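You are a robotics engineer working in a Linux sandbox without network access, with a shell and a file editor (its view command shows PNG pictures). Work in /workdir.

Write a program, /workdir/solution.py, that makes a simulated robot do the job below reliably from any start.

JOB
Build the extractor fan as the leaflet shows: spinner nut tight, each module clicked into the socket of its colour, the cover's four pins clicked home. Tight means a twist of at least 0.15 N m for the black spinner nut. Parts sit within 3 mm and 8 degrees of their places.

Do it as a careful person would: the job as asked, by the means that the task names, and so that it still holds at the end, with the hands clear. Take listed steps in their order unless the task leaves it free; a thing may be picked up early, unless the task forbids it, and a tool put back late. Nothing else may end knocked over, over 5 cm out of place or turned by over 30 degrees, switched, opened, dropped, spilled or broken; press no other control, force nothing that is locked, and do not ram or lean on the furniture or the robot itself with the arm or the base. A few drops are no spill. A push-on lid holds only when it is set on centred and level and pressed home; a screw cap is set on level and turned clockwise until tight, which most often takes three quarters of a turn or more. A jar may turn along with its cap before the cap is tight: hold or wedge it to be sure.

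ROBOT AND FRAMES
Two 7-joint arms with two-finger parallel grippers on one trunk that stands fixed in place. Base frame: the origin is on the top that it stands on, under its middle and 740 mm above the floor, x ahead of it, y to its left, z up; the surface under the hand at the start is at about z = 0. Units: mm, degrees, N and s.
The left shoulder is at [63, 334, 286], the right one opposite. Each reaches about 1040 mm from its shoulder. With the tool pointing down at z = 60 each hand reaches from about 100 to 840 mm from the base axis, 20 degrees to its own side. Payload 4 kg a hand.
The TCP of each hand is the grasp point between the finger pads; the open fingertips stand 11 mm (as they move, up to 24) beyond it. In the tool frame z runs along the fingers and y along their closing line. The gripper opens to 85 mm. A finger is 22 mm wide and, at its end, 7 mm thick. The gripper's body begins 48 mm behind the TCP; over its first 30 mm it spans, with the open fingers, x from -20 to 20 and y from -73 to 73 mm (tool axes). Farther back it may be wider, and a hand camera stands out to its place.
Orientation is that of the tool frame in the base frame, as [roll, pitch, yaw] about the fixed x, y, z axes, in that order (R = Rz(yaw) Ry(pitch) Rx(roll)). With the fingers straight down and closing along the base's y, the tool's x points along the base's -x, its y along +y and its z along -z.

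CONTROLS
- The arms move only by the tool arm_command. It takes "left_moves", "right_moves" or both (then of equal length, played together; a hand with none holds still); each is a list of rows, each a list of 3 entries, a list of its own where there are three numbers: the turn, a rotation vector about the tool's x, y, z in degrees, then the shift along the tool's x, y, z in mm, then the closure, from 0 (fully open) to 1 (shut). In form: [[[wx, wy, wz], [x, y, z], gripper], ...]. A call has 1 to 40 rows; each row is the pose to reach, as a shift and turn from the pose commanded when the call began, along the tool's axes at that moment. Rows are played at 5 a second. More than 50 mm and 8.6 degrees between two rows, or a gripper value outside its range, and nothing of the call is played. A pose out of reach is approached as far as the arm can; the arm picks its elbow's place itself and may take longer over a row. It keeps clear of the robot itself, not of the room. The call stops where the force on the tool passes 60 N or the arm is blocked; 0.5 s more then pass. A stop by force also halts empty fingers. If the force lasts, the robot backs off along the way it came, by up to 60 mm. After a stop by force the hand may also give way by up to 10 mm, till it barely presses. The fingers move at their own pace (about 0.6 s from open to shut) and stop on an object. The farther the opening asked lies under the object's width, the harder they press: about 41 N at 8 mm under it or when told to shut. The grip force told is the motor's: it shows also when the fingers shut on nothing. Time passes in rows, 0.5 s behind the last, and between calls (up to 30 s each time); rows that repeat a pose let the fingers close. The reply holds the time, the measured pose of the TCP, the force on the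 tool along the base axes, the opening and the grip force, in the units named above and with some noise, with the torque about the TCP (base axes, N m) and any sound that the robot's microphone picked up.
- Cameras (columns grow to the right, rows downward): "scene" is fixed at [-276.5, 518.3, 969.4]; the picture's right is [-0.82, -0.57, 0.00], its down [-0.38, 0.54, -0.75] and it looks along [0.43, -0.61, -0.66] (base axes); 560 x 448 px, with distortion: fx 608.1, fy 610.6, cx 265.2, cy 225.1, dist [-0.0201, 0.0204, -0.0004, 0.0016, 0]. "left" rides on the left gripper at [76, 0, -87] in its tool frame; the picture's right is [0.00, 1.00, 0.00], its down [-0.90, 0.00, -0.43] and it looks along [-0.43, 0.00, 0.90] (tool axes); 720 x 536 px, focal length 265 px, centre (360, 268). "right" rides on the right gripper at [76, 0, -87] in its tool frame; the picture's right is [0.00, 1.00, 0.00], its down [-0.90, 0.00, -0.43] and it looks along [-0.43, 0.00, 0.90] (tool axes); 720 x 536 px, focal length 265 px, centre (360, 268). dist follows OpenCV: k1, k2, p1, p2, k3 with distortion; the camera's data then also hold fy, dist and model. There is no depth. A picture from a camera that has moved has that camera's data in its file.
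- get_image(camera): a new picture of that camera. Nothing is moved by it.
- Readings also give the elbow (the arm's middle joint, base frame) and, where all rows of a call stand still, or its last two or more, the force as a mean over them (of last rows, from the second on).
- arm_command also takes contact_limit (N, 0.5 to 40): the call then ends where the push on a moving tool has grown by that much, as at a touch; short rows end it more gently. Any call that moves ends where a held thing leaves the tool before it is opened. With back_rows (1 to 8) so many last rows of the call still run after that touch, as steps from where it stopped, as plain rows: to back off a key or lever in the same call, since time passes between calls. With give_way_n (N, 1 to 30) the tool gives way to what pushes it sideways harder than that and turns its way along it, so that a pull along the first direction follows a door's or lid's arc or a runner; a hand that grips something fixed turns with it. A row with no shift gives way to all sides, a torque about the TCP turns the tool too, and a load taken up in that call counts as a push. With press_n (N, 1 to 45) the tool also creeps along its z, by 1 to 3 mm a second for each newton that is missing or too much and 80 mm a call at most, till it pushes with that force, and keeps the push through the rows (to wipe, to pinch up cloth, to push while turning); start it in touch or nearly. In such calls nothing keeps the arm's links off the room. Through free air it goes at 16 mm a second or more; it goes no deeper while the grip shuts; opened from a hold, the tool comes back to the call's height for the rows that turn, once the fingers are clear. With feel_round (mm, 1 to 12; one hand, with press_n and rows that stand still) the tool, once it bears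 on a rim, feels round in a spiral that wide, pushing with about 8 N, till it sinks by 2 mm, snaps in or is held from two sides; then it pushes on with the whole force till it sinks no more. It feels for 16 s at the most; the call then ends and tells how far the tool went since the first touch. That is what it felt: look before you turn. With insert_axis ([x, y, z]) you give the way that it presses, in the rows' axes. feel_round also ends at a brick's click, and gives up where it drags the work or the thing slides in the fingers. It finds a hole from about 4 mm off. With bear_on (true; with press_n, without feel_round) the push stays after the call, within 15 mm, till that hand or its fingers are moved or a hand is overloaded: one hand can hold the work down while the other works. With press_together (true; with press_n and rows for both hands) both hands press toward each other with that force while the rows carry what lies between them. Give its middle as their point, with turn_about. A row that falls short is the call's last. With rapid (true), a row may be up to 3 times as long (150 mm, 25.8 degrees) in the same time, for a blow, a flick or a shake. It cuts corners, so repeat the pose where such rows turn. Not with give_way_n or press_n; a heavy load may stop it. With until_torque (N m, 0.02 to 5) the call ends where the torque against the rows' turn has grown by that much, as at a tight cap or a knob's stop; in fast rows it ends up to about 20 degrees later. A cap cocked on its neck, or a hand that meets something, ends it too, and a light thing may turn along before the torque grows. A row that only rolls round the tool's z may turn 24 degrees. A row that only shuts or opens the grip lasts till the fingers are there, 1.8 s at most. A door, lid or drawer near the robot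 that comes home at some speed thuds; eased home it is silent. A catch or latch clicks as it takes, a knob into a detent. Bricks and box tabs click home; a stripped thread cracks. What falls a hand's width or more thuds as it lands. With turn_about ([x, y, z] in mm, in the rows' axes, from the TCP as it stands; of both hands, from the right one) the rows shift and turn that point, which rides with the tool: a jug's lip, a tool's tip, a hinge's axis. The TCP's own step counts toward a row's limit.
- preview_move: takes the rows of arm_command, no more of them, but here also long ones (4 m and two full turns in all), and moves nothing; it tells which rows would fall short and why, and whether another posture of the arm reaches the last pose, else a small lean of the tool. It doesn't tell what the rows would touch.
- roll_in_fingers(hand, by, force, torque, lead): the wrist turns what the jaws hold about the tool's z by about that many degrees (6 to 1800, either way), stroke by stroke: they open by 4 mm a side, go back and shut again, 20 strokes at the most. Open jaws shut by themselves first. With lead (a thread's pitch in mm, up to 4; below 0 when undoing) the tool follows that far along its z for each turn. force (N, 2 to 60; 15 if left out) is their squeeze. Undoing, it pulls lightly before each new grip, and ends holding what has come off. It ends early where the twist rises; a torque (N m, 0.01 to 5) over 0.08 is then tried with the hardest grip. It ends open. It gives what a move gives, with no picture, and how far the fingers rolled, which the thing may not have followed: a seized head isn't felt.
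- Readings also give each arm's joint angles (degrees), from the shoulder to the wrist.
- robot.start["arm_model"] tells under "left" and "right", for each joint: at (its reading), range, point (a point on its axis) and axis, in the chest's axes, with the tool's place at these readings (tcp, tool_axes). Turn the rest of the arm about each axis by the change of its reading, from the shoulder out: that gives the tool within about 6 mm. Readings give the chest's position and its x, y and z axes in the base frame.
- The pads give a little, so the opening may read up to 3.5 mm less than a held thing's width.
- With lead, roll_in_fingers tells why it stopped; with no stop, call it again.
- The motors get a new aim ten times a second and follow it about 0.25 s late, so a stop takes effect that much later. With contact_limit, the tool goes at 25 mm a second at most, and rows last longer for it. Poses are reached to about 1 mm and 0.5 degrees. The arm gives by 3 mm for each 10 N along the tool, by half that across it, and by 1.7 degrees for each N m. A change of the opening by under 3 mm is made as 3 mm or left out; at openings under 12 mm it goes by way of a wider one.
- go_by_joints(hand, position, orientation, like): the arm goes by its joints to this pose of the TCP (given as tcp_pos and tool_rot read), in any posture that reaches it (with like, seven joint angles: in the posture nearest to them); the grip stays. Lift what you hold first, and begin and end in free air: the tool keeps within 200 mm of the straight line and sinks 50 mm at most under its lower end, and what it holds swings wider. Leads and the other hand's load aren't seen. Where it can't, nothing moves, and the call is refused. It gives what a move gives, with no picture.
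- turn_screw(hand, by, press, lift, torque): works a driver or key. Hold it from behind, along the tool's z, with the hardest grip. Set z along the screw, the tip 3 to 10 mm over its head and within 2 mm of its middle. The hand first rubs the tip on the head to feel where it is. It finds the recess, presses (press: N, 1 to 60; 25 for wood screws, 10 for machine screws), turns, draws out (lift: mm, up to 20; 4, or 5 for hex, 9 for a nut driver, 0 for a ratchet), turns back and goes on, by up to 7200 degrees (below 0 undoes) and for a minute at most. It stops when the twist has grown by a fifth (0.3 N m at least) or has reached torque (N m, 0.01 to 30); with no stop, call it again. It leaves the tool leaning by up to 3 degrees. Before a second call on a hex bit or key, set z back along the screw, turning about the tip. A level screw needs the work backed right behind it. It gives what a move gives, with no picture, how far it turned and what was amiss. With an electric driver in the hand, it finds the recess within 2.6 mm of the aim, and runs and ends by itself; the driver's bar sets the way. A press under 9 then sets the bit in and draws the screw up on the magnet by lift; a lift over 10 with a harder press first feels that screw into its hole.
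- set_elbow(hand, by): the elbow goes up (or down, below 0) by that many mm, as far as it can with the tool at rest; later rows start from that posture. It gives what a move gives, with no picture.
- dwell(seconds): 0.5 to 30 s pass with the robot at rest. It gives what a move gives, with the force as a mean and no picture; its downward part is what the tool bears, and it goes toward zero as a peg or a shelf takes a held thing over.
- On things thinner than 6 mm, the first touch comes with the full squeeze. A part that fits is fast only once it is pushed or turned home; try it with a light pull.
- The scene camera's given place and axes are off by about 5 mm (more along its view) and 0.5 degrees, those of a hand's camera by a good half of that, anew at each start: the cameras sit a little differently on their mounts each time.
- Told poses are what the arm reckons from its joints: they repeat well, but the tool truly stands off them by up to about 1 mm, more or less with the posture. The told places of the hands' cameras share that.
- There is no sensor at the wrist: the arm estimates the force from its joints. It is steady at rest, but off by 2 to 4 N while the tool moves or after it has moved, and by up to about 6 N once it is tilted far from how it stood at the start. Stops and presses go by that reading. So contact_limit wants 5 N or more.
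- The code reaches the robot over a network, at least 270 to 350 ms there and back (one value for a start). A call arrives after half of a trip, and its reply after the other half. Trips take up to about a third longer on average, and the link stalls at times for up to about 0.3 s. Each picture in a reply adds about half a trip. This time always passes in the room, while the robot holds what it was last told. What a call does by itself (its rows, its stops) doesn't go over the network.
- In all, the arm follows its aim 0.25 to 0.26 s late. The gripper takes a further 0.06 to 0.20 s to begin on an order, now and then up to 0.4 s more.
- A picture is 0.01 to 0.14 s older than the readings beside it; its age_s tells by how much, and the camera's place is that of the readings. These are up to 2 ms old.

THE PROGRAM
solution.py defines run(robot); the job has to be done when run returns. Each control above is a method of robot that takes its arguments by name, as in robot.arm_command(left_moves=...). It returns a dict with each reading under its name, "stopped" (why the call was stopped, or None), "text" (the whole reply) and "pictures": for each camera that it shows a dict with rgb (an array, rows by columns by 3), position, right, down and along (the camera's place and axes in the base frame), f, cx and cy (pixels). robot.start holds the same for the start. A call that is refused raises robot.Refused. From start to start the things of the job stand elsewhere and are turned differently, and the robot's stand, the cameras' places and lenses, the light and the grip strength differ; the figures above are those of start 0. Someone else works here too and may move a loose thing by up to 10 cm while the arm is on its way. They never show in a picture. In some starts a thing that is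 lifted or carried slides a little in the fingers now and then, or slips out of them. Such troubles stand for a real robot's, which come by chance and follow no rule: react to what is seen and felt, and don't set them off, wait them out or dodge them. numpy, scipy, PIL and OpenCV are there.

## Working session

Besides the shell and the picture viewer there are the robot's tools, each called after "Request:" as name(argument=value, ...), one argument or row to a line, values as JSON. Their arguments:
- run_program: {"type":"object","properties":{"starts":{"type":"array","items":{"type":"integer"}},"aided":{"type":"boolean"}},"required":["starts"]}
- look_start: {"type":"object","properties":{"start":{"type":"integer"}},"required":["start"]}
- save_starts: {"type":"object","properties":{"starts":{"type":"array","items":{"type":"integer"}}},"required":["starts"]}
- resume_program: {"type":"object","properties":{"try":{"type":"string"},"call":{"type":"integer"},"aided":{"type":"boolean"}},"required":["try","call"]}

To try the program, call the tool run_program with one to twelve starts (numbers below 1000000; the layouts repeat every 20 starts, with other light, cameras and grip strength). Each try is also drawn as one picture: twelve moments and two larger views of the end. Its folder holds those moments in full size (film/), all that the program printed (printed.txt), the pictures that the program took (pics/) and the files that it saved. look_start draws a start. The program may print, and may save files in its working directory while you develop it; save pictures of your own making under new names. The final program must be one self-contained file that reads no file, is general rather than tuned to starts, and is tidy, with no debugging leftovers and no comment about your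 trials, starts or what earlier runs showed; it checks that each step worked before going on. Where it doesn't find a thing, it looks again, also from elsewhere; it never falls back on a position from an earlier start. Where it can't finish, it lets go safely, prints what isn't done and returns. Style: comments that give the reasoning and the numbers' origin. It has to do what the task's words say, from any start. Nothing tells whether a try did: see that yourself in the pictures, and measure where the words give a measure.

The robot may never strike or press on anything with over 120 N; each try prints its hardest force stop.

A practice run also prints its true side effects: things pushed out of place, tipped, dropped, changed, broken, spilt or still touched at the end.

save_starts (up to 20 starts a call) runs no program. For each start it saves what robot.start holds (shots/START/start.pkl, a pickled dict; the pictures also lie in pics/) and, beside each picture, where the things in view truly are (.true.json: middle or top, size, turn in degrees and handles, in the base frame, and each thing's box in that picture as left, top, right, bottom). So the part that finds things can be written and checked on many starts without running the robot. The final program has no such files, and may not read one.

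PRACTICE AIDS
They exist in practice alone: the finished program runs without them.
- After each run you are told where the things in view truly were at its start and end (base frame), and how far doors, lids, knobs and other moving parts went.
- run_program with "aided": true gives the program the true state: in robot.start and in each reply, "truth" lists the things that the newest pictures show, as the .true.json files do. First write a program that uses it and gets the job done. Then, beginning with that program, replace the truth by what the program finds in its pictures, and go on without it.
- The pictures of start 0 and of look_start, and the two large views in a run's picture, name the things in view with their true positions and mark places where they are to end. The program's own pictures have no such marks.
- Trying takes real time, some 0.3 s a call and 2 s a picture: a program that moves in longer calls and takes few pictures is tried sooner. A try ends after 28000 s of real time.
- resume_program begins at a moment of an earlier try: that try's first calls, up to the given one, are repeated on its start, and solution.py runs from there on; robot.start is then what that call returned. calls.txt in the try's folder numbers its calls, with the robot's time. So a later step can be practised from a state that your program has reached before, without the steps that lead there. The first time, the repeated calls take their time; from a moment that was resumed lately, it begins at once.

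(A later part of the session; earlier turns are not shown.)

Request:
run_program(
  starts=[324,325,326,327,328,329,330,331,332,333,334,338],
)

```text
start 324: the program ran to its end; ended at 883 s after 382 calls; force stops 0; side effects: none; picture: runs/052_start324/film.png
truly, at the start (base frame, mm): fan motor middle [415.0, -10.0, 42.0], turned -90.0 degrees; fan impeller middle [227.0, 60.0, 21.0], turned -90.0 degrees; louvred fan cover middle [331.0, -420.0, 38.0], turned -90.0 degrees; black spinner nut middle [415.0, -90.0, 17.0], turned -90.0 degrees; blue timer module middle [195.0, -28.0, 22.0], turned -90.0 degrees; green humidity module middle [195.0, -84.0, 22.0], turned -90.0 degrees; orange terminal module middle [245.0, -28.0, 22.0], turned -90.0 degrees; red fuse module middle [245.0, -84.0, 22.0], turned -90.0 degrees; grey push pin middle [201.0, -355.0, 25.0], turned -90.0 degrees; grey push pin middle [201.0, -400.0, 25.0], turned -90.0 degrees; grey push pin middle [201.0, -445.0, 25.0], turned -90.0 degrees; grey push pin middle [201.0, -490.0, 25.0], turned -90.0 degrees; yellow t-shirt middle [489.0, -667.0, 39.0], its own corners (two of the hem, then the upper outer ends) [[482.0, -747.0, 6.0], [466.0, -671.0, 5.0], [587.0, -652.0, 5.0], [414.0, -726.0, 7.0]], the middle of its top edge [543.0, -575.0, 6.0], 17% lying open; shallow washing basket middle [498.0, -676.0, 43.0], turned -91.0 degrees; extractor fan leaflet middle [580.0, -253.0, 133.0], turned -93.0 degrees; fan housing middle [265.0, -210.0, 49.0], turned -90.0 degrees
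truly, at the end (base frame, mm): fan impeller middle [268.0, -211.0, 57.0], turned -95.0 degrees; louvred fan cover middle [268.0, -211.0, 79.0], turned -95.0 degrees; black spinner nut middle [267.0, -211.0, 77.0], turned -124.0 degrees; blue timer module middle [330.0, -160.0, 66.0], turned -94.0 degrees; green humidity module middle [320.0, -272.0, 66.0], turned -95.0 degrees; orange terminal module middle [214.0, -151.0, 67.0], turned -96.0 degrees; grey push pin middle [273.0, -145.0, 90.0], turned -33.0 degrees; grey push pin middle [202.0, -206.0, 90.0], turned -50.0 degrees; grey push pin middle [333.0, -217.0, 90.0], turned -23.0 degrees; grey push pin middle [262.0, -277.0, 90.0], turned -52.0 degrees; folded green t-shirt middle [456.0, 265.0, 40.0], turned -89.0 degrees; yellow t-shirt middle [489.0, -667.0, 39.0], its own corners (two of the hem, then the upper outer ends) [[482.0, -747.0, 6.0], [466.0, -671.0, 5.0], [587.0, -652.0, 5.0], [414.0, -726.0, 7.0]], the middle of its top edge [543.0, -575.0, 6.0], 17% lying open; folded blue t-shirt middle [454.0, 257.0, 19.0], turned -91.0 degrees; shallow washing basket middle [498.0, -676.0, 43.0], turned -91.0 degrees; linen board middle [455.0, 258.0, 5.0], turned -90.0 degrees
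motor: fitted
impeller: the impeller is no longer where it was seen
impeller: fitted
nut: fitted
red module: fitted
green module: fitted
orange module: fitted
blue module: fitted
cover: fitted
pin 1: fitted
pin 2: fitted
pin 3: fitted
pin 4: fitted
The fan is built.

start 325: the program ran to its end; ended at 876 s after 365 calls; force stops 0; side effects: none; picture: runs/052_start325/film.png
truly, at the start (base frame, mm): fan motor middle [415.0, -10.0, 42.0], turned -90.0 degrees; fan impeller middle [227.0, 60.0, 21.0], turned -90.0 degrees; louvred fan cover middle [331.0, -420.0, 38.0], turned -90.0 degrees; black spinner nut middle [415.0, -90.0, 17.0], turned -90.0 degrees; blue timer module middle [195.0, -28.0, 22.0], turned -90.0 degrees; green humidity module middle [195.0, -84.0, 22.0], turned -90.0 degrees; orange terminal module middle [245.0, -28.0, 22.0], turned -90.0 degrees; red fuse module middle [245.0, -84.0, 22.0], turned -90.0 degrees; grey push pin middle [201.0, -355.0, 25.0], turned -90.0 degrees; grey push pin middle [201.0, -400.0, 25.0], turned -90.0 degrees; grey push pin middle [201.0, -445.0, 25.0], turned -90.0 degrees; grey push pin middle [201.0, -490.0, 25.0], turned -90.0 degrees; fan housing middle [265.0, -210.0, 49.0], turned -90.0 degrees; brown work board middle [315.0, -210.0, 25.0], turned -90.0 degrees; extractor fan leaflet middle [593.0, -246.0, 133.0], turned -88.0 degrees; folded green t-shirt middle [456.0, 265.0, 40.0], turned -89.0 degrees
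truly, at the end (base frame, mm): fan impeller middle [266.0, -212.0, 57.0], turned -93.0 degrees; louvred fan cover middle [266.0, -211.0, 79.0], turned -92.0 degrees; black spinner nut middle [266.0, -212.0, 77.0], turned -119.0 degrees; green humidity module middle [322.0, -269.0, 66.0], turned -92.0 degrees; orange terminal module middle [210.0, -153.0, 66.0], turned -92.0 degrees; grey push pin middle [332.0, -214.0, 90.0], turned -30.0 degrees; grey push pin middle [200.0, -209.0, 90.0], turned -48.0 degrees; grey push pin middle [264.0, -277.0, 90.0], turned -34.0 degrees; grey push pin middle [268.0, -145.0, 90.0], turned -15.0 degrees; yellow t-shirt middle [440.0, -661.0, 39.0], its own corners (two of the hem, then the upper outer ends) [[433.0, -742.0, 6.0], [417.0, -666.0, 5.0], [539.0, -647.0, 5.0], [365.0, -720.0, 7.0]], the middle of its top edge [495.0, -570.0, 6.0], 18% lying open; folded green t-shirt middle [456.0, 265.0, 40.0], turned -89.0 degrees; shallow washing basket middle [450.0, -671.0, 43.0], turned -91.0 degrees; folded blue t-shirt middle [454.0, 257.0, 19.0], turned -91.0 degrees; linen board middle [455.0, 258.0, 5.0], turned -90.0 degrees
motor: fitted
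impeller: fitted
nut: fitted
red module: fitted
green module: fitted
orange module: fitted
blue module: fitted
cover: fitted
pin 1: fitted
pin 2: fitted
pin 3: fitted
pin 4: fitted
The fan is built.

start 326: the program ran to its end; ended at 861 s after 365 calls; force stops 0; side effects: none; picture: runs/052_start326/film.png
truly, at the start (base frame, mm): fan motor middle [415.0, -10.0, 42.0], turned -90.0 degrees; fan impeller middle [227.0, 60.0, 21.0], turned -90.0 degrees; louvred fan cover middle [331.0, -420.0, 38.0], turned -90.0 degrees; black spinner nut middle [415.0, -90.0, 17.0], turned -90.0 degrees; blue timer module middle [195.0, -28.0, 22.0], turned -90.0 degrees; green humidity module middle [195.0, -84.0, 22.0], turned -90.0 degrees; orange terminal module middle [245.0, -28.0, 22.0], turned -90.0 degrees; red fuse module middle [245.0, -84.0, 22.0], turned -90.0 degrees; grey push pin middle [201.0, -355.0, 25.0], turned -90.0 degrees; grey push pin middle [201.0, -400.0, 25.0], turned -90.0 degrees; grey push pin middle [201.0, -445.0, 25.0], turned -90.0 degrees; grey push pin middle [201.0, -490.0, 25.0], turned -90.0 degrees; yellow t-shirt middle [430.0, -662.0, 39.0], its own corners (two of the hem, then the upper outer ends) [[424.0, -743.0, 6.0], [407.0, -667.0, 5.0], [529.0, -648.0, 5.0], [356.0, -721.0, 7.0]], the middle of its top edge [485.0, -571.0, 6.0], 17% lying open; shallow washing basket middle [440.0, -672.0, 43.0], turned -91.0 degrees; extractor fan leaflet middle [576.0, -230.0, 133.0], turned -92.0 degrees; fan housing middle [265.0, -210.0, 49.0], turned -90.0 degrees
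truly, at the end (base frame, mm): fan impeller middle [266.0, -211.0, 57.0], turned -93.0 degrees; louvred fan cover middle [267.0, -211.0, 79.0], turned -92.0 degrees; black spinner nut middle [266.0, -211.0, 77.0], turned -117.0 degrees; blue timer module middle [326.0, -157.0, 66.0], turned -91.0 degrees; orange terminal module middle [210.0, -154.0, 66.0], turned -92.0 degrees; grey push pin middle [332.0, -213.0, 90.0], turned -32.0 degrees; grey push pin middle [200.0, -209.0, 90.0], turned -45.0 degrees; grey push pin middle [268.0, -145.0, 90.0], turned -13.0 degrees; grey push pin middle [265.0, -277.0, 90.0], turned -46.0 degrees; yellow t-shirt middle [430.0, -662.0, 39.0], its own corners (two of the hem, then the upper outer ends) [[424.0, -743.0, 6.0], [407.0, -667.0, 5.0], [529.0, -648.0, 5.0], [356.0, -721.0, 7.0]], the middle of its top edge [485.0, -571.0, 6.0], 17% lying open; folded green t-shirt middle [456.0, 265.0, 40.0], turned -89.0 degrees; shallow washing basket middle [440.0, -672.0, 43.0], turned -91.0 degrees; folded blue t-shirt middle [454.0, 257.0, 19.0], turned -91.0 degrees; linen board middle [455.0, 258.0, 5.0], turned -90.0 degrees
motor: fitted
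impeller: fitted
nut: fitted
red module: fitted
green module: fitted
orange module: fitted
blue module: fitted
cover: fitted
pin 1: fitted
pin 2: fitted
pin 3: fitted
pin 4: fitted
The fan is built.

start 327: the program ran to its end; ended at 900 s after 376 calls; force stops 0; side effects: none; picture: runs/052_start327/film.png
truly, at the start (base frame, mm): fan motor middle [415.0, -10.0, 42.0], turned -90.0 degrees; fan impeller middle [227.0, 60.0, 21.0], turned -90.0 degrees; louvred fan cover middle [331.0, -420.0, 38.0], turned -90.0 degrees; black spinner nut middle [415.0, -90.0, 17.0], turned -90.0 degrees; blue timer module middle [195.0, -28.0, 22.0], turned -90.0 degrees; green humidity module middle [195.0, -84.0, 22.0], turned -90.0 degrees; orange terminal module middle [245.0, -28.0, 22.0], turned -90.0 degrees; red fuse module middle [245.0, -84.0, 22.0], turned -90.0 degrees; grey push pin middle [201.0, -355.0, 25.0], turned -90.0 degrees; grey push pin middle [201.0, -400.0, 25.0], turned -90.0 degrees; grey push pin middle [201.0, -445.0, 25.0], turned -90.0 degrees; grey push pin middle [201.0, -490.0, 25.0], turned -90.0 degrees; extractor fan leaflet middle [569.0, -195.0, 133.0], turned -90.0 degrees; folded green t-shirt middle [456.0, 265.0, 40.0], turned -89.0 degrees; folded blue t-shirt middle [454.0, 257.0, 19.0], turned -91.0 degrees; yellow t-shirt middle [451.0, -669.0, 39.0], its own corners (two of the hem, then the upper outer ends) [[447.0, -750.0, 6.0], [428.0, -674.0, 5.0], [549.0, -652.0, 5.0], [378.0, -730.0, 7.0]], the middle of its top edge [503.0, -576.0, 6.0], 17% lying open
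truly, at the end (base frame, mm): fan impeller middle [266.0, -211.0, 57.0], turned -92.0 degrees; louvred fan cover middle [266.0, -211.0, 79.0], turned -93.0 degrees; black spinner nut middle [266.0, -211.0, 77.0], turned -122.0 degrees; green humidity module middle [320.0, -271.0, 66.0], turned -93.0 degrees; grey push pin middle [332.0, -215.0, 90.0], turned -31.0 degrees; grey push pin middle [270.0, -146.0, 90.0], turned -33.0 degrees; grey push pin middle [200.0, -208.0, 90.0], turned -5.0 degrees; grey push pin middle [262.0, -277.0, 90.0], turned -52.0 degrees; yellow t-shirt middle [451.0, -669.0, 39.0], its own corners (two of the hem, then the upper outer ends) [[447.0, -750.0, 6.0], [428.0, -674.0, 5.0], [549.0, -652.0, 5.0], [378.0, -730.0, 7.0]], the middle of its top edge [503.0, -576.0, 6.0], 17% lying open; folded green t-shirt middle [456.0, 265.0, 40.0], turned -89.0 degrees; shallow washing basket middle [461.0, -678.0, 43.0], turned -90.0 degrees; folded blue t-shirt middle [454.0, 257.0, 19.0], turned -91.0 degrees; linen board middle [455.0, 258.0, 5.0], turned -90.0 degrees
motor: fitted
impeller: the impeller is no longer where it was seen
impeller: fitted
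nut: fitted
red module: fitted
green module: fitted
orange module: fitted
blue module: fitted
cover: fitted
pin 1: fitted
pin 2: fitted
pin 3: fitted
pin 4: fitted
The fan is built.

start 328: the program ran to its end; ended at 882 s after 371 calls; force stops 0; side effects: none; picture: runs/052_start328/film.png
truly, at the start (base frame, mm): fan motor middle [415.0, -10.0, 42.0], turned -90.0 degrees; fan impeller middle [227.0, 60.0, 21.0], turned -90.0 degrees; louvred fan cover middle [331.0, -420.0, 38.0], turned -90.0 degrees; black spinner nut middle [415.0, -90.0, 17.0], turned -90.0 degrees; blue timer module middle [195.0, -28.0, 22.0], turned -90.0 degrees; green humidity module middle [195.0, -84.0, 22.0], turned -90.0 degrees; orange terminal module middle [245.0, -28.0, 22.0], turned -90.0 degrees; red fuse module middle [245.0, -84.0, 22.0], turned -90.0 degrees; grey push pin middle [201.0, -355.0, 25.0], turned -90.0 degrees; grey push pin middle [201.0, -400.0, 25.0], turned -90.0 degrees; grey push pin middle [201.0, -445.0, 25.0], turned -90.0 degrees; yellow t-shirt middle [445.0, -669.0, 39.0], its own corners (two of the hem, then the upper outer ends) [[440.0, -750.0, 6.0], [422.0, -674.0, 5.0], [543.0, -653.0, 5.0], [372.0, -730.0, 7.0]], the middle of its top edge [498.0, -577.0, 6.0], 17% lying open; extractor fan leaflet middle [577.0, -164.0, 133.0], turned -92.0 degrees; shallow washing basket middle [455.0, -678.0, 43.0], turned -90.0 degrees; fan housing middle [265.0, -210.0, 49.0], turned -90.0 degrees; brown work board middle [315.0, -210.0, 25.0], turned -90.0 degrees
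truly, at the end (base frame, mm): fan impeller middle [266.0, -211.0, 57.0], turned -92.0 degrees; louvred fan cover middle [265.0, -211.0, 79.0], turned -92.0 degrees; black spinner nut middle [266.0, -211.0, 77.0], turned -124.0 degrees; green humidity module middle [321.0, -269.0, 66.0], turned -93.0 degrees; grey push pin middle [331.0, -213.0, 90.0], turned -34.0 degrees; grey push pin middle [268.0, -145.0, 90.0], turned -34.0 degrees; grey push pin middle [199.0, -208.0, 90.0], turned -3.0 degrees; grey push pin middle [263.0, -277.0, 90.0], turned -47.0 degrees; yellow t-shirt middle [445.0, -669.0, 39.0], its own corners (two of the hem, then the upper outer ends) [[440.0, -750.0, 6.0], [422.0, -674.0, 5.0], [543.0, -653.0, 5.0], [372.0, -730.0, 7.0]], the middle of its top edge [498.0, -577.0, 6.0], 17% lying open; folded green t-shirt middle [456.0, 265.0, 40.0], turned -89.0 degrees; shallow washing basket middle [455.0, -678.0, 43.0], turned -90.0 degrees; folded blue t-shirt middle [454.0, 257.0, 19.0], turned -91.0 degrees; linen board middle [455.0, 258.0, 5.0], turned -90.0 degrees
motor: fitted
impeller: fitted
nut: fitted
red module: fitted
green module: fitted
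orange module: fitted
blue module: fitted
cover: fitted
pin 1: fitted
pin 2: fitted
pin 3: fitted
pin 4: fitted
The fan is built.

start 329: the program ran to its end; ended at 956 s after 396 calls; force stops 0; side effects: none; picture: runs/052_start329/film.png
truly, at the start (base frame, mm): fan motor middle [415.0, -10.0, 42.0], turned -90.0 degrees; fan impeller middle [227.0, 60.0, 21.0], turned -90.0 degrees; louvred fan cover middle [331.0, -420.0, 38.0], turned -90.0 degrees; black spinner nut middle [415.0, -90.0, 17.0], turned -90.0 degrees; blue timer module middle [195.0, -28.0, 22.0], turned -90.0 degrees; green humidity module middle [195.0, -84.0, 22.0], turned -90.0 degrees; orange terminal module middle [245.0, -28.0, 22.0], turned -90.0 degrees; red fuse module middle [245.0, -84.0, 22.0], turned -90.0 degrees; grey push pin middle [201.0, -355.0, 25.0], turned -90.0 degrees; grey push pin middle [201.0, -400.0, 25.0], turned -90.0 degrees; grey push pin middle [201.0, -445.0, 25.0], turned -90.0 degrees; grey push pin middle [201.0, -490.0, 25.0], turned -90.0 degrees; extractor fan leaflet middle [586.0, -180.0, 133.0], turned -89.0 degrees; yellow t-shirt middle [436.0, -657.0, 39.0], its own corners (two of the hem, then the upper outer ends) [[430.0, -737.0, 6.0], [413.0, -661.0, 5.0], [534.0, -641.0, 5.0], [362.0, -717.0, 7.0]], the middle of its top edge [489.0, -565.0, 6.0], 17% lying open; shallow washing basket middle [445.0, -666.0, 43.0], turned -90.0 degrees; folded green t-shirt middle [456.0, 265.0, 40.0], turned -89.0 degrees
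truly, at the end (base frame, mm): fan impeller middle [266.0, -211.0, 57.0], turned -92.0 degrees; louvred fan cover middle [266.0, -211.0, 79.0], turned -91.0 degrees; black spinner nut middle [266.0, -212.0, 77.0], turned -117.0 degrees; green humidity module middle [323.0, -268.0, 66.0], turned -91.0 degrees; grey push pin middle [332.0, -212.0, 90.0], turned -30.0 degrees; grey push pin middle [267.0, -145.0, 90.0], turned -32.0 degrees; grey push pin middle [200.0, -210.0, 90.0], turned -5.0 degrees; grey push pin middle [265.0, -277.0, 90.0], turned -47.0 degrees; yellow t-shirt middle [436.0, -657.0, 39.0], its own corners (two of the hem, then the upper outer ends) [[430.0, -737.0, 6.0], [413.0, -661.0, 5.0], [534.0, -641.0, 5.0], [362.0, -717.0, 7.0]], the middle of its top edge [489.0, -565.0, 6.0], 17% lying open; folded green t-shirt middle [456.0, 265.0, 40.0], turned -89.0 degrees; shallow washing basket middle [445.0, -666.0, 43.0], turned -90.0 degrees; folded blue t-shirt middle [454.0, 257.0, 19.0], turned -91.0 degrees; linen board middle [455.0, 258.0, 5.0], turned -90.0 degrees
motor: fitted
impeller: fitted
nut: fitted
red module: fitted
green module: fitted
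orange module: the orange module slipped out of the fingers
orange module: fitted
blue module: fitted
cover: fitted
pin 1: fitted
pin 2: fitted
pin 3: fitted
pin 4: fitted
The fan is built.

start 330: the program ran to its end; ended at 862 s after 369 calls; force stops 0; side effects: none; picture: runs/052_start330/film.png
truly, at the start (base frame, mm): fan motor middle [415.0, -10.0, 42.0], turned -90.0 degrees; fan impeller middle [227.0, 60.0, 21.0], turned -90.0 degrees; louvred fan cover middle [331.0, -420.0, 38.0], turned -90.0 degrees; black spinner nut middle [415.0, -90.0, 17.0], turned -90.0 degrees; blue timer module middle [195.0, -28.0, 22.0], turned -90.0 degrees; green humidity module middle [195.0, -84.0, 22.0], turned -90.0 degrees; orange terminal module middle [245.0, -28.0, 22.0], turned -90.0 degrees; red fuse module middle [245.0, -84.0, 22.0], turned -90.0 degrees; grey push pin middle [201.0, -355.0, 25.0], turned -90.0 degrees; grey push pin middle [201.0, -400.0, 25.0], turned -90.0 degrees; grey push pin middle [201.0, -445.0, 25.0], turned -90.0 degrees; grey push pin middle [201.0, -490.0, 25.0], turned -90.0 degrees; yellow t-shirt middle [444.0, -668.0, 39.0], its own corners (two of the hem, then the upper outer ends) [[439.0, -749.0, 6.0], [422.0, -673.0, 5.0], [543.0, -653.0, 5.0], [371.0, -728.0, 7.0]], the middle of its top edge [498.0, -576.0, 6.0], 17% lying open; shallow washing basket middle [454.0, -677.0, 43.0], turned -90.0 degrees; extractor fan leaflet middle [586.0, -235.0, 133.0], turned -93.0 degrees; folded green t-shirt middle [456.0, 265.0, 40.0], turned -89.0 degrees
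truly, at the end (base frame, mm): fan impeller middle [266.0, -211.0, 57.0], turned -92.0 degrees; louvred fan cover middle [265.0, -210.0, 79.0], turned -92.0 degrees; black spinner nut middle [266.0, -210.0, 77.0], turned -122.0 degrees; green humidity module middle [322.0, -268.0, 66.0], turned -92.0 degrees; grey push pin middle [331.0, -212.0, 90.0], turned -32.0 degrees; grey push pin middle [267.0, -144.0, 90.0], turned -33.0 degrees; grey push pin middle [199.0, -208.0, 90.0], turned 42.0 degrees; grey push pin middle [263.0, -276.0, 90.0], turned -47.0 degrees; yellow t-shirt middle [444.0, -668.0, 39.0], its own corners (two of the hem, then the upper outer ends) [[439.0, -749.0, 6.0], [422.0, -673.0, 5.0], [543.0, -653.0, 5.0], [371.0, -728.0, 7.0]], the middle of its top edge [498.0, -576.0, 6.0], 17% lying open; folded green t-shirt middle [456.0, 265.0, 40.0], turned -89.0 degrees; shallow washing basket middle [454.0, -677.0, 43.0], turned -90.0 degrees; folded blue t-shirt middle [454.0, 257.0, 19.0], turned -91.0 degrees; linen board middle [455.0, 258.0, 5.0], turned -90.0 degrees
motor: fitted
impeller: fitted
nut: fitted
red module: fitted
green module: fitted
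orange module: fitted
blue module: fitted
cover: fitted
pin 1: fitted
pin 2: fitted
pin 3: fitted
pin 4: fitted
The fan is built.

start 331: the program ran to its end; ended at 627 s after 316 calls; force stops 0; side effects: none; picture: runs/052_start331/film.png
truly, at the start (base frame, mm): fan motor middle [415.0, -10.0, 42.0], turned -90.0 degrees; fan impeller middle [227.0, 60.0, 21.0], turned -90.0 degrees; louvred fan cover middle [331.0, -420.0, 38.0], turned -90.0 degrees; black spinner nut middle [415.0, -90.0, 17.0], turned -90.0 degrees; blue timer module middle [195.0, -28.0, 22.0], turned -90.0 degrees; green humidity module middle [195.0, -84.0, 22.0], turned -90.0 degrees; orange terminal module middle [245.0, -28.0, 22.0], turned -90.0 degrees; red fuse module middle [245.0, -84.0, 22.0], turned -90.0 degrees; grey push pin middle [201.0, -355.0, 25.0], turned -90.0 degrees; grey push pin middle [201.0, -400.0, 25.0], turned -90.0 degrees; grey push pin middle [201.0, -445.0, 25.0], turned -90.0 degrees; grey push pin middle [201.0, -490.0, 25.0], turned -90.0 degrees; extractor fan leaflet middle [585.0, -136.0, 133.0], turned -89.0 degrees; yellow t-shirt middle [410.0, -669.0, 39.0], its own corners (two of the hem, then the upper outer ends) [[406.0, -750.0, 6.0], [388.0, -674.0, 5.0], [508.0, -651.0, 5.0], [338.0, -730.0, 7.0]], the middle of its top edge [462.0, -576.0, 6.0], 17% lying open; shallow washing basket middle [420.0, -678.0, 43.0], turned -89.0 degrees; fan housing middle [265.0, -210.0, 49.0], turned -90.0 degrees
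truly, at the end (base frame, mm): fan motor middle [415.0, -10.0, 42.0], turned -90.0 degrees; fan impeller middle [227.0, 60.0, 21.0], turned -90.0 degrees; louvred fan cover middle [331.0, -420.0, 38.0], turned -90.0 degrees; black spinner nut middle [415.0, -90.0, 17.0], turned -90.0 degrees; blue timer module middle [195.0, -28.0, 22.0], turned -90.0 degrees; green humidity module middle [195.0, -84.0, 22.0], turned -90.0 degrees; orange terminal module middle [245.0, -28.0, 22.0], turned -90.0 degrees; red fuse module middle [245.0, -84.0, 22.0], turned -90.0 degrees; grey push pin middle [201.0, -355.0, 25.0], turned -90.0 degrees; grey push pin middle [201.0, -400.0, 25.0], turned -90.0 degrees; grey push pin middle [201.0, -445.0, 25.0], turned -90.0 degrees; grey push pin middle [201.0, -490.0, 25.0], turned -90.0 degrees; folded green t-shirt middle [456.0, 265.0, 40.0], turned -89.0 degrees; fan housing middle [265.0, -210.0, 49.0], turned -90.0 degrees; folded blue t-shirt middle [454.0, 257.0, 19.0], turned -91.0 degrees; linen board middle [455.0, 258.0, 5.0], turned -90.0 degrees
survey: the housing was not found
survey: the housing was not found
survey: the housing was not found
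survey: the housing was not found
survey: the housing was not found
survey: the housing was not found
survey: the housing was not found
survey: the housing was not found
survey: the housing was not found
survey: the housing was not found
survey: the housing was not found
survey: the housing was not found
survey: the housing was not found
survey: the housing was not found
survey: the housing was not found
survey: the housing was not found
Not fitted: motor, impeller, nut, red module, green module, orange module, blue module, cover, pin 1, pin 2, pin 3, pin 4.

start 332: the program ran to its end; ended at 889 s after 372 calls; force stops 0; side effects: none; picture: runs/052_start332/film.png
truly, at the start (base frame, mm): fan motor middle [415.0, -10.0, 42.0], turned -90.0 degrees; fan impeller middle [227.0, 60.0, 21.0], turned -90.0 degrees; louvred fan cover middle [331.0, -420.0, 38.0], turned -90.0 degrees; black spinner nut middle [415.0, -90.0, 17.0], turned -90.0 degrees; blue timer module middle [195.0, -28.0, 22.0], turned -90.0 degrees; green humidity module middle [195.0, -84.0, 22.0], turned -90.0 degrees; orange terminal module middle [245.0, -28.0, 22.0], turned -90.0 degrees; red fuse module middle [245.0, -84.0, 22.0], turned -90.0 degrees; grey push pin middle [201.0, -355.0, 25.0], turned -90.0 degrees; grey push pin middle [201.0, -400.0, 25.0], turned -90.0 degrees; grey push pin middle [201.0, -445.0, 25.0], turned -90.0 degrees; grey push pin middle [201.0, -490.0, 25.0], turned -90.0 degrees; extractor fan leaflet middle [592.0, -141.0, 133.0], turned -92.0 degrees; yellow t-shirt middle [458.0, -657.0, 39.0], its own corners (two of the hem, then the upper outer ends) [[452.0, -738.0, 6.0], [435.0, -662.0, 5.0], [556.0, -642.0, 5.0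], [384.0, -717.0, 7.0]], the middle of its top edge [511.0, -565.0, 6.0], 17% lying open; shallow washing basket middle [468.0, -666.0, 43.0], turned -90.0 degrees; fan housing middle [265.0, -210.0, 49.0], turned -90.0 degrees
truly, at the end (base frame, mm): fan impeller middle [265.0, -211.0, 57.0], turned -95.0 degrees; louvred fan cover middle [266.0, -211.0, 79.0], turned -93.0 degrees; black spinner nut middle [266.0, -211.0, 77.0], turned -127.0 degrees; green humidity module middle [321.0, -270.0, 66.0], turned -93.0 degrees; orange terminal module middle [211.0, -152.0, 66.0], turned -94.0 degrees; grey push pin middle [332.0, -214.0, 90.0], turned -33.0 degrees; grey push pin middle [270.0, -145.0, 90.0], turned -31.0 degrees; grey push pin middle [200.0, -208.0, 90.0], turned -1.0 degrees; grey push pin middle [263.0, -277.0, 90.0], turned -47.0 degrees; yellow t-shirt middle [458.0, -657.0, 39.0], its own corners (two of the hem, then the upper outer ends) [[452.0, -738.0, 6.0], [435.0, -662.0, 5.0], [556.0, -642.0, 5.0], [384.0, -717.0, 7.0]], the middle of its top edge [511.0, -565.0, 6.0], 17% lying open; folded green t-shirt middle [456.0, 265.0, 40.0], turned -89.0 degrees; shallow washing basket middle [468.0, -666.0, 43.0], turned -90.0 degrees; folded blue t-shirt middle [454.0, 257.0, 19.0], turned -91.0 degrees; linen board middle [455.0, 258.0, 5.0], turned -90.0 degrees; extractor fan leaflet middle [592.0, -141.0, 133.0], turned -92.0 degrees
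motor: fitted
impeller: fitted
nut: fitted
red module: fitted
green module: fitted
orange module: fitted
blue module: fitted
cover: fitted
pin 1: fitted
pin 2: fitted
pin 3: fitted
pin 4: fitted
The fan is built.

start 333: the program ran to its end; ended at 903 s after 379 calls; force stops 0; side effects: none; picture: runs/052_start333/film.png
truly, at the start (base frame, mm): fan motor middle [415.0, -10.0, 42.0], turned -90.0 degrees; fan impeller middle [227.0, 60.0, 21.0], turned -90.0 degrees; louvred fan cover middle [331.0, -420.0, 38.0], turned -90.0 degrees; black spinner nut middle [415.0, -90.0, 17.0], turned -90.0 degrees; blue timer module middle [195.0, -28.0, 22.0], turned -90.0 degrees; green humidity module middle [195.0, -84.0, 22.0], turned -90.0 degrees; orange terminal module middle [245.0, -28.0, 22.0], turned -90.0 degrees; red fuse module middle [245.0, -84.0, 22.0], turned -90.0 degrees; grey push pin middle [201.0, -355.0, 25.0], turned -90.0 degrees; grey push pin middle [201.0, -400.0, 25.0], turned -90.0 degrees; grey push pin middle [201.0, -445.0, 25.0], turned -90.0 degrees; grey push pin middle [201.0, -490.0, 25.0], turned -90.0 degrees; yellow t-shirt middle [418.0, -660.0, 39.0], its own corners (two of the hem, then the upper outer ends) [[410.0, -741.0, 6.0], [395.0, -664.0, 5.0], [517.0, -648.0, 5.0], [343.0, -718.0, 7.0]], the middle of its top edge [475.0, -570.0, 6.0], 17% lying open; shallow washing basket middle [428.0, -669.0, 43.0], turned -92.0 degrees; extractor fan leaflet middle [594.0, -214.0, 133.0], turned -91.0 degrees; fan housing middle [265.0, -210.0, 49.0], turned -90.0 degrees
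truly, at the end (base frame, mm): fan impeller middle [265.0, -211.0, 57.0], turned -92.0 degrees; louvred fan cover middle [266.0, -211.0, 79.0], turned -92.0 degrees; black spinner nut middle [265.0, -211.0, 77.0], turned -118.0 degrees; green humidity module middle [322.0, -268.0, 66.0], turned -91.0 degrees; orange terminal module middle [209.0, -153.0, 66.0], turned -92.0 degrees; grey push pin middle [332.0, -213.0, 90.0], turned -31.0 degrees; grey push pin middle [268.0, -145.0, 90.0], turned -28.0 degrees; grey push pin middle [200.0, -209.0, 90.0], turned -1.0 degrees; grey push pin middle [264.0, -277.0, 90.0], turned -44.0 degrees; yellow t-shirt middle [418.0, -660.0, 39.0], its own corners (two of the hem, then the upper outer ends) [[410.0, -741.0, 6.0], [395.0, -664.0, 5.0], [517.0, -648.0, 5.0], [343.0, -718.0, 7.0]], the middle of its top edge [475.0, -570.0, 6.0], 17% lying open; folded green t-shirt middle [456.0, 265.0, 40.0], turned -89.0 degrees; shallow washing basket middle [428.0, -669.0, 43.0], turned -92.0 degrees; folded blue t-shirt middle [454.0, 257.0, 19.0], turned -91.0 degrees; linen board middle [455.0, 258.0, 5.0], turned -90.0 degrees
motor: fitted
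impeller: fitted
nut: fitted
red module: fitted
green module: fitted
orange module: fitted
blue module: the blue module is no longer where it was seen
blue module: fitted
cover: fitted
pin 1: fitted
pin 2: fitted
pin 3: fitted
pin 4: fitted
The fan is built.

start 334: the program ran to its end; ended at 848 s after 354 calls; force stops 0; side effects: none; picture: runs/052_start334/film.png
truly, at the start (base frame, mm): fan motor middle [415.0, -10.0, 42.0], turned -90.0 degrees; fan impeller middle [227.0, 60.0, 21.0], turned -90.0 degrees; louvred fan cover middle [331.0, -420.0, 38.0], turned -90.0 degrees; black spinner nut middle [415.0, -90.0, 17.0], turned -90.0 degrees; blue timer module middle [195.0, -28.0, 22.0], turned -90.0 degrees; green humidity module middle [195.0, -84.0, 22.0], turned -90.0 degrees; orange terminal module middle [245.0, -28.0, 22.0], turned -90.0 degrees; red fuse module middle [245.0, -84.0, 22.0], turned -90.0 degrees; grey push pin middle [201.0, -355.0, 25.0], turned -90.0 degrees; grey push pin middle [201.0, -400.0, 25.0], turned -90.0 degrees; grey push pin middle [201.0, -445.0, 25.0], turned -90.0 degrees; grey push pin middle [201.0, -490.0, 25.0], turned -90.0 degrees; yellow t-shirt middle [394.0, -655.0, 39.0], its own corners (two of the hem, then the upper outer ends) [[390.0, -736.0, 6.0], [372.0, -660.0, 5.0], [493.0, -639.0, 5.0], [321.0, -716.0, 7.0]], the middle of its top edge [447.0, -563.0, 6.0], 17% lying open; extractor fan leaflet middle [592.0, -149.0, 133.0], turned -89.0 degrees; shallow washing basket middle [404.0, -664.0, 43.0], turned -90.0 degrees; fan housing middle [265.0, -210.0, 49.0], turned -90.0 degrees
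truly, at the end (base frame, mm): fan impeller middle [267.0, -212.0, 57.0], turned -92.0 degrees; louvred fan cover middle [267.0, -211.0, 79.0], turned -93.0 degrees; black spinner nut middle [267.0, -212.0, 77.0], turned -121.0 degrees; blue timer module middle [328.0, -159.0, 66.0], turned -93.0 degrees; orange terminal module middle [212.0, -152.0, 66.0], turned -93.0 degrees; grey push pin middle [271.0, -145.0, 90.0], turned -32.0 degrees; grey push pin middle [201.0, -207.0, 90.0], turned -49.0 degrees; grey push pin middle [333.0, -215.0, 90.0], turned -17.0 degrees; grey push pin middle [263.0, -277.0, 90.0], turned -47.0 degrees; yellow t-shirt middle [394.0, -655.0, 39.0], its own corners (two of the hem, then the upper outer ends) [[390.0, -736.0, 6.0], [372.0, -660.0, 5.0], [493.0, -639.0, 5.0], [321.0, -716.0, 7.0]], the middle of its top edge [447.0, -563.0, 6.0], 17% lying open; folded green t-shirt middle [456.0, 265.0, 40.0], turned -89.0 degrees; shallow washing basket middle [404.0, -664.0, 43.0], turned -90.0 degrees; folded blue t-shirt middle [454.0, 257.0, 19.0], turned -91.0 degrees; linen board middle [455.0, 258.0, 5.0], turned -90.0 degrees; extractor fan leaflet middle [592.0, -149.0, 133.0], turned -89.0 degrees
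motor: fitted
impeller: fitted
nut: fitted
red module: fitted
green module: fitted
orange module: fitted
blue module: fitted
cover: fitted
pin 1: fitted
pin 2: fitted
pin 3: fitted
pin 4: fitted
The fan is built.

start 338: the program ran to its end; ended at 1349 s after 546 calls; force stops 0; side effects: none; picture: runs/052_start338/film.png
truly, at the start (base frame, mm): fan motor middle [415.0, -10.0, 42.0], turned -90.0 degrees; fan impeller middle [227.0, 60.0, 21.0], turned -90.0 degrees; louvred fan cover middle [331.0, -420.0, 38.0], turned -90.0 degrees; black spinner nut middle [415.0, -90.0, 17.0], turned -90.0 degrees; blue timer module middle [195.0, -28.0, 22.0], turned -90.0 degrees; green humidity module middle [195.0, -84.0, 22.0], turned -90.0 degrees; orange terminal module middle [245.0, -28.0, 22.0], turned -90.0 degrees; red fuse module middle [245.0, -84.0, 22.0], turned -90.0 degrees; grey push pin middle [201.0, -355.0, 25.0], turned -90.0 degrees; grey push pin middle [201.0, -400.0, 25.0], turned -90.0 degrees; grey push pin middle [201.0, -445.0, 25.0], turned -90.0 degrees; grey push pin middle [201.0, -490.0, 25.0], turned -90.0 degrees; extractor fan leaflet middle [598.0, -167.0, 133.0], turned -88.0 degrees; yellow t-shirt middle [406.0, -655.0, 39.0], its own corners (two of the hem, then the upper outer ends) [[403.0, -736.0, 6.0], [383.0, -661.0, 5.0], [503.0, -636.0, 5.0], [334.0, -718.0, 7.0]], the middle of its top edge [456.0, -562.0, 6.0], 17% lying open; fan housing middle [265.0, -210.0, 49.0], turned -90.0 degrees; shallow washing basket middle [416.0, -664.0, 43.0], turned -89.0 degrees
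truly, at the end (base frame, mm): fan impeller middle [266.0, -212.0, 57.0], turned -92.0 degrees; louvred fan cover middle [266.0, -212.0, 79.0], turned -93.0 degrees; black spinner nut middle [266.0, -211.0, 77.0], turned -125.0 degrees; blue timer module middle [327.0, -159.0, 66.0], turned -93.0 degrees; grey push pin middle [332.0, -215.0, 90.0], turned -31.0 degrees; grey push pin middle [270.0, -146.0, 90.0], turned -31.0 degrees; grey push pin middle [262.0, -278.0, 90.0], turned -34.0 degrees; grey push pin middle [200.0, -208.0, 90.0], turned -15.0 degrees; yellow t-shirt middle [406.0, -655.0, 39.0], its own corners (two of the hem, then the upper outer ends) [[403.0, -736.0, 6.0], [383.0, -661.0, 5.0], [503.0, -636.0, 5.0], [334.0, -718.0, 7.0]], the middle of its top edge [456.0, -562.0, 6.0], 17% lying open; folded green t-shirt middle [456.0, 265.0, 40.0], turned -89.0 degrees; shallow washing basket middle [416.0, -664.0, 43.0], turned -89.0 degrees; folded blue t-shirt middle [454.0, 257.0, 19.0], turned -91.0 degrees; linen board middle [455.0, 258.0, 5.0], turned -90.0 degrees
motor: the motor is no longer where it was seen
motor: the motor slipped out of the fingers
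motor: the motor has to be turned over first
motor: the motor slipped out of the fingers
motor: the motor has to be turned over first
motor: fitted
impeller: fitted
nut: fitted
red module: fitted
green module: fitted
orange module: fitted
blue module: fitted
cover: fitted
pin 1: fitted
pin 2: fitted
pin 3: fitted
pin 4: fitted
The fan is built.
```

```bash
cd /workdir; cmp solution.py dev/final_052.py && echo same; ls runs/052_start331/pics | head -14; ls runs/052_start331/pics | wc -l; cat src/3_seeing.py
```

```text
same
000_left.json
000_left.png
000_right.json
000_right.png
000_scene.json
000_scene.png
009_right.json
009_right.png
013_left.json
013_left.png
018_right.json
018_right.png
024_right.json
024_right.png
198
# --------------------------------------------------------------------------------------- seeing
# Colours are compared as logarithms of red, green and blue, so that brightness drops out.

# Directions of the strong colours in the plane (log red/green, log green/blue).
HUES = {'red': (1, 0), 'brown': (0.92, 0.39), 'orange': (0.72, 0.69), 'green': (-0.64, 0.77),
        'teal': (-1, 0), 'blue': (-0.47, -0.88)}

# For each stuff, mixes of the log colours; at its outline at least one of them falls outward,
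# whether the brown board, wood, white plastic, a dark slot or the impeller lies behind.
CUES = {'red': [(1, -1, 0)], 'orange': [(1, 0, -1)], 'green': [(-0.5, 1, -0.5)], 'blue': [(-1, 0, 1)],
        'teal': [(-1, 1, 0)], 'white': [(0.4, 0.4, 0.5)], 'steel': [(-1, 0, 1)],
        'black': [(-1.5, 0, 0.5), (-1, 0, 1), (0.7, -1, 0)],
        'grey': [(-1.2, -0.3, 0.6), (-1, 0, 1), (0.15, 0.15, 0.15)],
        'hole': [(-0.7, -0.7, -0.7)], 'sheen': [(0.7, 0.7, 0.7)]}

# Pictures are searched as plan views of the table in front of the robot, in cells of 2 mm.
CELL, PLAN_CORNER, PLAN_SIZE = 2.0, np.array([60.0, -800.0]), (330, 700)
FINGER_ROW = 292        # the fingers fill a hand camera's picture from this row down


def to_cell(xy):
    return (np.asarray(xy)[..., :2] - PLAN_CORNER) / CELL


def plan_value(plan, xy):
    column, row = np.clip(to_cell(xy), 0, np.subtract(PLAN_SIZE, 1)).astype(int)
    return plan[..., row, column]


def to_place(cell):
    return np.asarray(cell) * CELL + PLAN_CORNER


PLAN_PLACES = to_place(np.stack(np.meshgrid(*map(np.arange, PLAN_SIZE)), -1))


def blur(plan, sigma):
    return cv2.GaussianBlur(np.float32(plan), (0, 0), sigma / CELL)


def peaks(plan, least, count):
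    """The places of a plan's highest local peaks."""
    plan = np.float32(plan)
    rows, columns = np.nonzero((plan >= cv2.dilate(plan, np.ones((9, 9)))) & (plan > least))
    return [to_place((columns[k], rows[k])) for k in np.argsort(-plan[rows, columns])[:count]]


class View:
    """A hand camera's picture. hides lists what rides in front of it, as (shape, pose)."""

    def __init__(self, picture, mount, hides):
        self.rgb = np.asarray(picture['rgb'], np.float32)
        self.focal = picture['f']
        self.centre = np.array([picture['cx'], picture['cy']]) - 0.5
        told = frame(picture['position'])
        told[:3, :3] = Rotation.from_matrix(
            np.transpose([picture['right'], picture['down'], picture['along']])).as_matrix()
        self.pose, self.hides = told @ mount, hides
        self.tint = np.zeros(3, np.float32)

    def pixels(self, points):
        seen = apply(inv(self.pose), points)
        return self.focal * seen[..., :2] / np.maximum(seen[..., 2:], 1e-3) + self.centre

    def sample(self, pixels):
        pixels = np.float32(pixels)
        return cv2.remap(self.rgb, pixels[..., 0], pixels[..., 1], cv2.INTER_LINEAR,
                         borderMode=cv2.BORDER_REPLICATE)

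    def logs(self, rgb):
        return np.log(rgb + 12) - self.tint     # the 12 keeps the grain in black parts small

    def plan(self, level):
        """The log colours on a level plane, and which of its cells the picture shows."""
        pixels = self.pixels(np.dstack([PLAN_PLACES, np.full(PLAN_SIZE[::-1], level)]))
        shown = ((pixels > 0) & (pixels < (self.rgb.shape[1] - 1, FINGER_ROW))).all(-1)
        return self.logs(self.sample(np.clip(pixels, -1, 1e4))), shown

    def visible_outline(self, shape, pose, others):
        """The shape's outline as far as it shows: points, outward normals, stuff, and its share."""
        eye = apply(inv(pose), self.pose[:3, 3])
        points, out, stuff = shape.outline(eye, 2 / self.focal)
        out = out * norm(points - eye, axis=1, keepdims=True) / self.focal    # one pixel long
        keep = np.isin(stuff, list(CUES)) & (shape.cast(eye, points - 0.6 * out)[1] == stuff)
        for beyond in (0.3, 1.5):
            way, behind = shape.cast(eye, points + beyond * out)
            keep &= np.isinf(way) | ((way > 0.97) & (behind != stuff))
        whole = max(keep.sum(), 1)
        points, out, stuff = apply(pose, points[keep]), out[keep] @ pose[:3, :3].T, stuff[keep]
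        pixels = self.pixels(points)
        keep = ((pixels > 4) & (pixels < np.subtract(self.rgb.shape[1::-1], 5))).all(1)
        for (other, where), side in product([*others, *self.hides], (-2, 2)):
            back = inv(where)
            way, behind = other.cast(apply(back, self.pose[:3, 3]), apply(back, points + side * out))
            keep &= np.isinf(way) | ((way > 0.99) & (behind != stuff) & (behind != 'hole'))
        return points[keep], out[keep], stuff[keep], keep.sum() / whole

    def shows_colour(self, shape, pose, others, colour):
        """Whether a shape has its own colour just inside its outline."""
        points, out, stuff, _ = self.visible_outline(shape, pose, others)
        inside = (points - 2 * out)[stuff == colour]
        if len(inside) == 0:
            return False
        return np.median(likeness(self.logs(self.sample(self.pixels(inside)[None])), colour)) > 0.14

    def edges(self, points, out, stuff, reach):
        """Searches across an outline, reach pixels each way, for the edge in the picture.

        Gives the edge's offset in pixels, whether it is a clear one, and how the outline moves
        across itself in pixels for each mm that its point moves.
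        """
        pixels = self.pixels(points)
        ray = points - self.pose[:3, 3]
        along = self.pixels(points + 0.01 * np.cross(ray, out)) - pixels
        along /= norm(along, axis=1, keepdims=True)
        across = along[:, ::-1] * (1, -1)
        across *= np.sign(((self.pixels(points + out) - pixels) * across).sum(1, keepdims=True))
        steps = np.arange(-reach - 2, reach + 2.01, 0.5)
        line = pixels[:, None] + steps[:, None] * across[:, None]
        profile = sum(self.sample(line + k * along[:, None]) for k in (-1, 0, 1)) / 3
        cue = np.einsum('psc,pkc->psk', self.logs(profile), [(CUES[name] * 3)[:3] for name in stuff])
        fall = (cue[:, 2:-6] - cue[:, 6:-2]).max(2)
        best = (fall * (1 - 0.4 * (steps[4:-4] / reach) ** 2)).argmax(1)
        each = np.arange(len(points))
        # A blurred edge lies where the two colours beside it mix half and half.
        window = profile[each[:, None], best[:, None] + np.arange(9)]
        window -= window[:, -2:].mean(1, keepdims=True)
        step = window[:, :2].mean(1)
        inside = np.einsum('psc,pc->ps', window, step) / np.maximum((step ** 2).sum(1), 1)[:, None]
        offset = steps[best + 4] + 0.5 * (np.clip(inside, 0, 1).sum(1) - 4.5)
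        slope = np.column_stack([across * self.focal, -(across * (pixels - self.centre)).sum(1)])
        slope = slope @ self.pose[:3, :3].T / (ray @ self.pose[:3, 2])[:, None]
        return offset, fall[each, best] > 0.08, slope


def likeness(logs, colour):
    """How strongly log colours lean toward a named colour; 0 for other colours."""
    warm, yellow = logs[..., 0] - logs[..., 1], logs[..., 1] - logs[..., 2]
    if colour not in HUES:      # black and grey have less colour than the board, which has 0.22
        return np.maximum(0.3 - np.hypot(warm, yellow), 0)
    a, b = HUES[colour]
    return np.maximum(a * warm + b * yellow - 1.2 * abs(a * yellow - b * warm), 0)


@dataclass
class Match:
    pose: np.ndarray
    support: float      # the share of the visible outline that lies on edges, in the worst view
    overall: float      # the same over all views
    shown: float        # the share of the outline that is visible, in the best view
    mount: np.ndarray   # the correction to the camera's mount, if one was asked for


def fit(shape, pose, views, leeway, reaches=(6, 4, 2.5, 2), others=(), axes=None, mount=0):
    """Moves a shape until its outline lies on the pictures' edges (robust Gauss-Newton).

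    leeway is how far the pose may be off: three shifts and three turns, along axes (a pose; else
    the shape's own). mount is the same for the camera's mount. others may hide the shape.
    """
    def levers(points, slope, about):
        turning = np.radians(np.cross(points - about[:3, 3], slope))
        return np.hstack([slope @ about[:3, :3], turning @ about[:3, :3]])

    # The 13th unknown is the third of a pixel by which blur and glare swell or shrink an outline.
    stiffness = np.maximum(np.r_[leeway, np.ones(6) * mount, 0.3], 1e-4) ** -2.0
    pivot = np.eye(4) if axes is None else inv(pose) @ axes
    moved, correction = np.zeros(13), np.eye(4)
    for reach in reaches:
        found, shown = [], 0
        for number, view in enumerate(views):
            points, out, stuff, share = view.visible_outline(shape, pose, others)
            if len(points) >= 10:
                offsets, clear, slope = view.edges(points, out, stuff, reach)
                ones = np.ones(len(points))
                rows = np.c_[levers(points, slope, pose @ pivot), -levers(points, slope, view.pose), ones]
                # Neighbouring points err alike, so a view counts as 80 points at the most.
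                found.append((rows, offsets, clear * min(1, 80 / len(points)), stuff, number * ones))
                shown = max(shown, share)
        if not found:
            return Match(pose, 0, 0, 0, correction)
        rows, offsets, trust, stuff, source = map(np.concatenate, zip(*found))
        step = np.zeros(13)
        for scale in np.geomspace(reach / 2, 0.4, 8):
            weighted = rows.T * (trust / (1 + ((offsets - rows @ step) / scale) ** 2))
            step = np.linalg.solve(weighted @ rows + np.diag(stiffness),
                                   weighted @ offsets - stiffness * moved)
        moved[:12] += step[:12]
        pose = pose @ pivot @ frame(step[:3], step[3:6]) @ inv(pivot)
        shift = frame(step[6:9], step[9:12])
        correction = correction @ shift
        for view in views:
            view.pose = view.pose @ shift
    agrees = (trust > 0) & (abs(offsets - rows @ step) < 1)
    counts = agrees | (stuff != 'sheen')    # a sheen depends on the light and may be missing
    support = min(agrees[source == k].sum() / max(counts[source == k].sum(), 1) for k in set(source))
    return Match(pose, support, agrees.sum() / max(counts.sum(), 1), shown, correction)


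def spot_pattern(marks, least, level):
    """The pose at which each of several plans answers at its own offset; marks are (plan, offset)."""
    pose = None
    for yaw in range(0, 360, 4):
        score = np.inf
        for plan, at in marks:
            x, y, _ = apply(frame(turn=(0, 0, yaw)), (*at, 0)) / CELL
            score = np.minimum(score, np.roll(plan, (-round(y), -round(x)), (0, 1)))
        if score.max() > least:
            least, pose = score.max(), frame((*peaks(score, 0, 1)[0], level), (0, 0, yaw))
    return pose


def spot_housing(view, level):
    """A rough pose of the housing, from its four coloured sockets."""
    logs, shown = view.plan(level + SOCKET_HEIGHT / 2)
    marks = []
    for colour, at in SOCKETS.items():
        # The top-hat keeps the sockets' thin walls and drops wide patches such as the board.
        walls = cv2.morphologyEx(blur(likeness(logs, colour), 1.5), cv2.MORPH_TOPHAT, np.ones((7, 7)))
        marks.append((blur(walls * shown, 9), at))
    return spot_pattern(marks, 0.004, level)


def spot_cover(view, level):
    """A rough pose of the cover, from its four holes; the louvres run along its y."""
    logs, shown = view.plan(level + COVER_TOP)
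    bright = blur(logs.mean(2), 1)
    ring = cv2.circle(np.zeros((9, 9), np.uint8), (4, 4), 4, 1)
    spots = blur(cv2.dilate((cv2.erode(bright, ring) - bright) * shown, np.ones((3, 3))), 2)
    pose = spot_pattern([(spots, at) for at in POSTS], 0.1, level)
    if pose is None:
        return None
    lines = np.array([[(x, y, COVER_TOP) for x in range(-40, 41)] for y in (-30, 30)])
    return max((pose, spun(pose, 90)),
               key=lambda way: view.sample(view.pixels(apply(way, lines))).std(1).sum())


def spot_board(views, level):
    """Places all over the brown work board."""
    brown = 0
    for view in views:
        logs, shown = view.plan(level)
        brown = np.maximum(brown, blur(likeness(logs, 'brown') * shown, 4))
    _, labels, sizes, _ = cv2.connectedComponentsWithStats(np.uint8(brown > 0.08))
    if len(sizes) < 2:
        raise Setback('the board was not found')
    return PLAN_PLACES[labels == 1 + sizes[1:, cv2.CC_STAT_AREA].argmax()]


def patches_in(view, colour, radius, level):
    """A plan of a level that is high where a view shows a patch of a colour and radius."""
    logs, shown = view.plan(level)
    if colour in ('grey', 'steel'):     # cooler than the wood, board or coil around it
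        like = 2 * (logs[..., 2] - logs[..., 0])
    elif colour == 'dark':              # the closing wipes out the slots between the cover's louvres
        like = -2 * cv2.morphologyEx(logs.mean(2), cv2.MORPH_CLOSE, np.ones((5, 5)))
    else:   # The board has a likeness of 0.1 to several colours; with the cap, glare hardly matters.
        like = ramp(likeness(logs, colour), 0.12, 0.3)
    sigma = 0.7 * radius
    (yy, xy), (_, xx) = map(np.gradient, np.gradient(blur(like * shown, sigma) / (blur(shown, sigma) + 1e-3)))
    # The lesser curvature is high on a patch, but not along an edge or a line.
    curvature = (-(xx + yy) / 2 - np.hypot((xx - yy) / 2, xy)) * (sigma / CELL) ** 2
    return blur(curvature.clip(0) * shown, radius / 2)


def spot_part(view, part, level, region):
    """Rough poses at which the part may stand on a level, within a region of the plan."""
    if part.shape is COVER:
        return [pose for pose in [spot_cover(view, level)] if pose is not None]
    turns = np.arange(0, part.period, 30 if part.period > 60 else 20) if part.period else [0]
    spots = [at for colour, radius, height in part.patches
             for at in peaks(patches_in(view, colour, radius, level + height) * region, 0.02, 10)]
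    return [frame((*at, level), (0, 0, yaw)) for at in spots for yaw in turns]


def spot_fallen(views, part, levels, region, ground):
    """Rough poses at which a part may lie, any way up, where two views at least show a patch like it.

    region and ground are plans: where to search, and above which height.
    """
    colour, radius, height = part.patches[0]
    spots = []
    for cue in [colour] + ['dark'] * (colour not in HUES):      # on grey or white, it has no other
        answers = np.array([np.sort([patches_in(view, cue, radius, level) for view in views], axis=0)[-2]
                            * (level > ground + 5) for level in levels])
        spots += [(*at, levels[plan_value(answers, at).argmax()])
                  for at in peaks(answers.max(0) * region, 0.02, 10)]
    rests = [(yaw, slant, 0) for slant in (0, 180) for yaw in np.arange(0, part.period or 1, 30)]
    if part.height > radius:    # a round part lies level or on its thin end, a module on either side
        rests += product(range(0, 360, 30), *(([90, 70], [0]) if part.round else ([90], [0, 90])))
    return [frame(at, (0, 0, yaw)) @ spun(frame(turn=(0, slant, 0)), spin) @ frame((0, 0, -height))
            for at in spots for yaw, slant, spin in rests]


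def lettering(views, part, pose):
    """1 if the face that is taken for a module's top bears the white lettering, -1 if it is blank, else 0."""
    face = apply(pose, [[(x, y, part.height) for y in range(-8, 9)] for x in (-6, -1.5, 0, 1.5, 6)])
    verdict = 0
    for view in views:
        sight = view.pose[:3, 3] - face[2, 8]
        facing = sight @ pose[:3, 2] / norm(sight)
        weakest = view.logs(view.sample(view.pixels(face))).min(2)
        # The white lifts the weakest colour along the face's middle by 0.2 or more.
        if facing > 0.25 and weakest[1:4].mean() - weakest[[0, 4]].mean(1).max() > 0.12:
            return 1
        if facing > 0.4:
            verdict = -1
    return verdict
```

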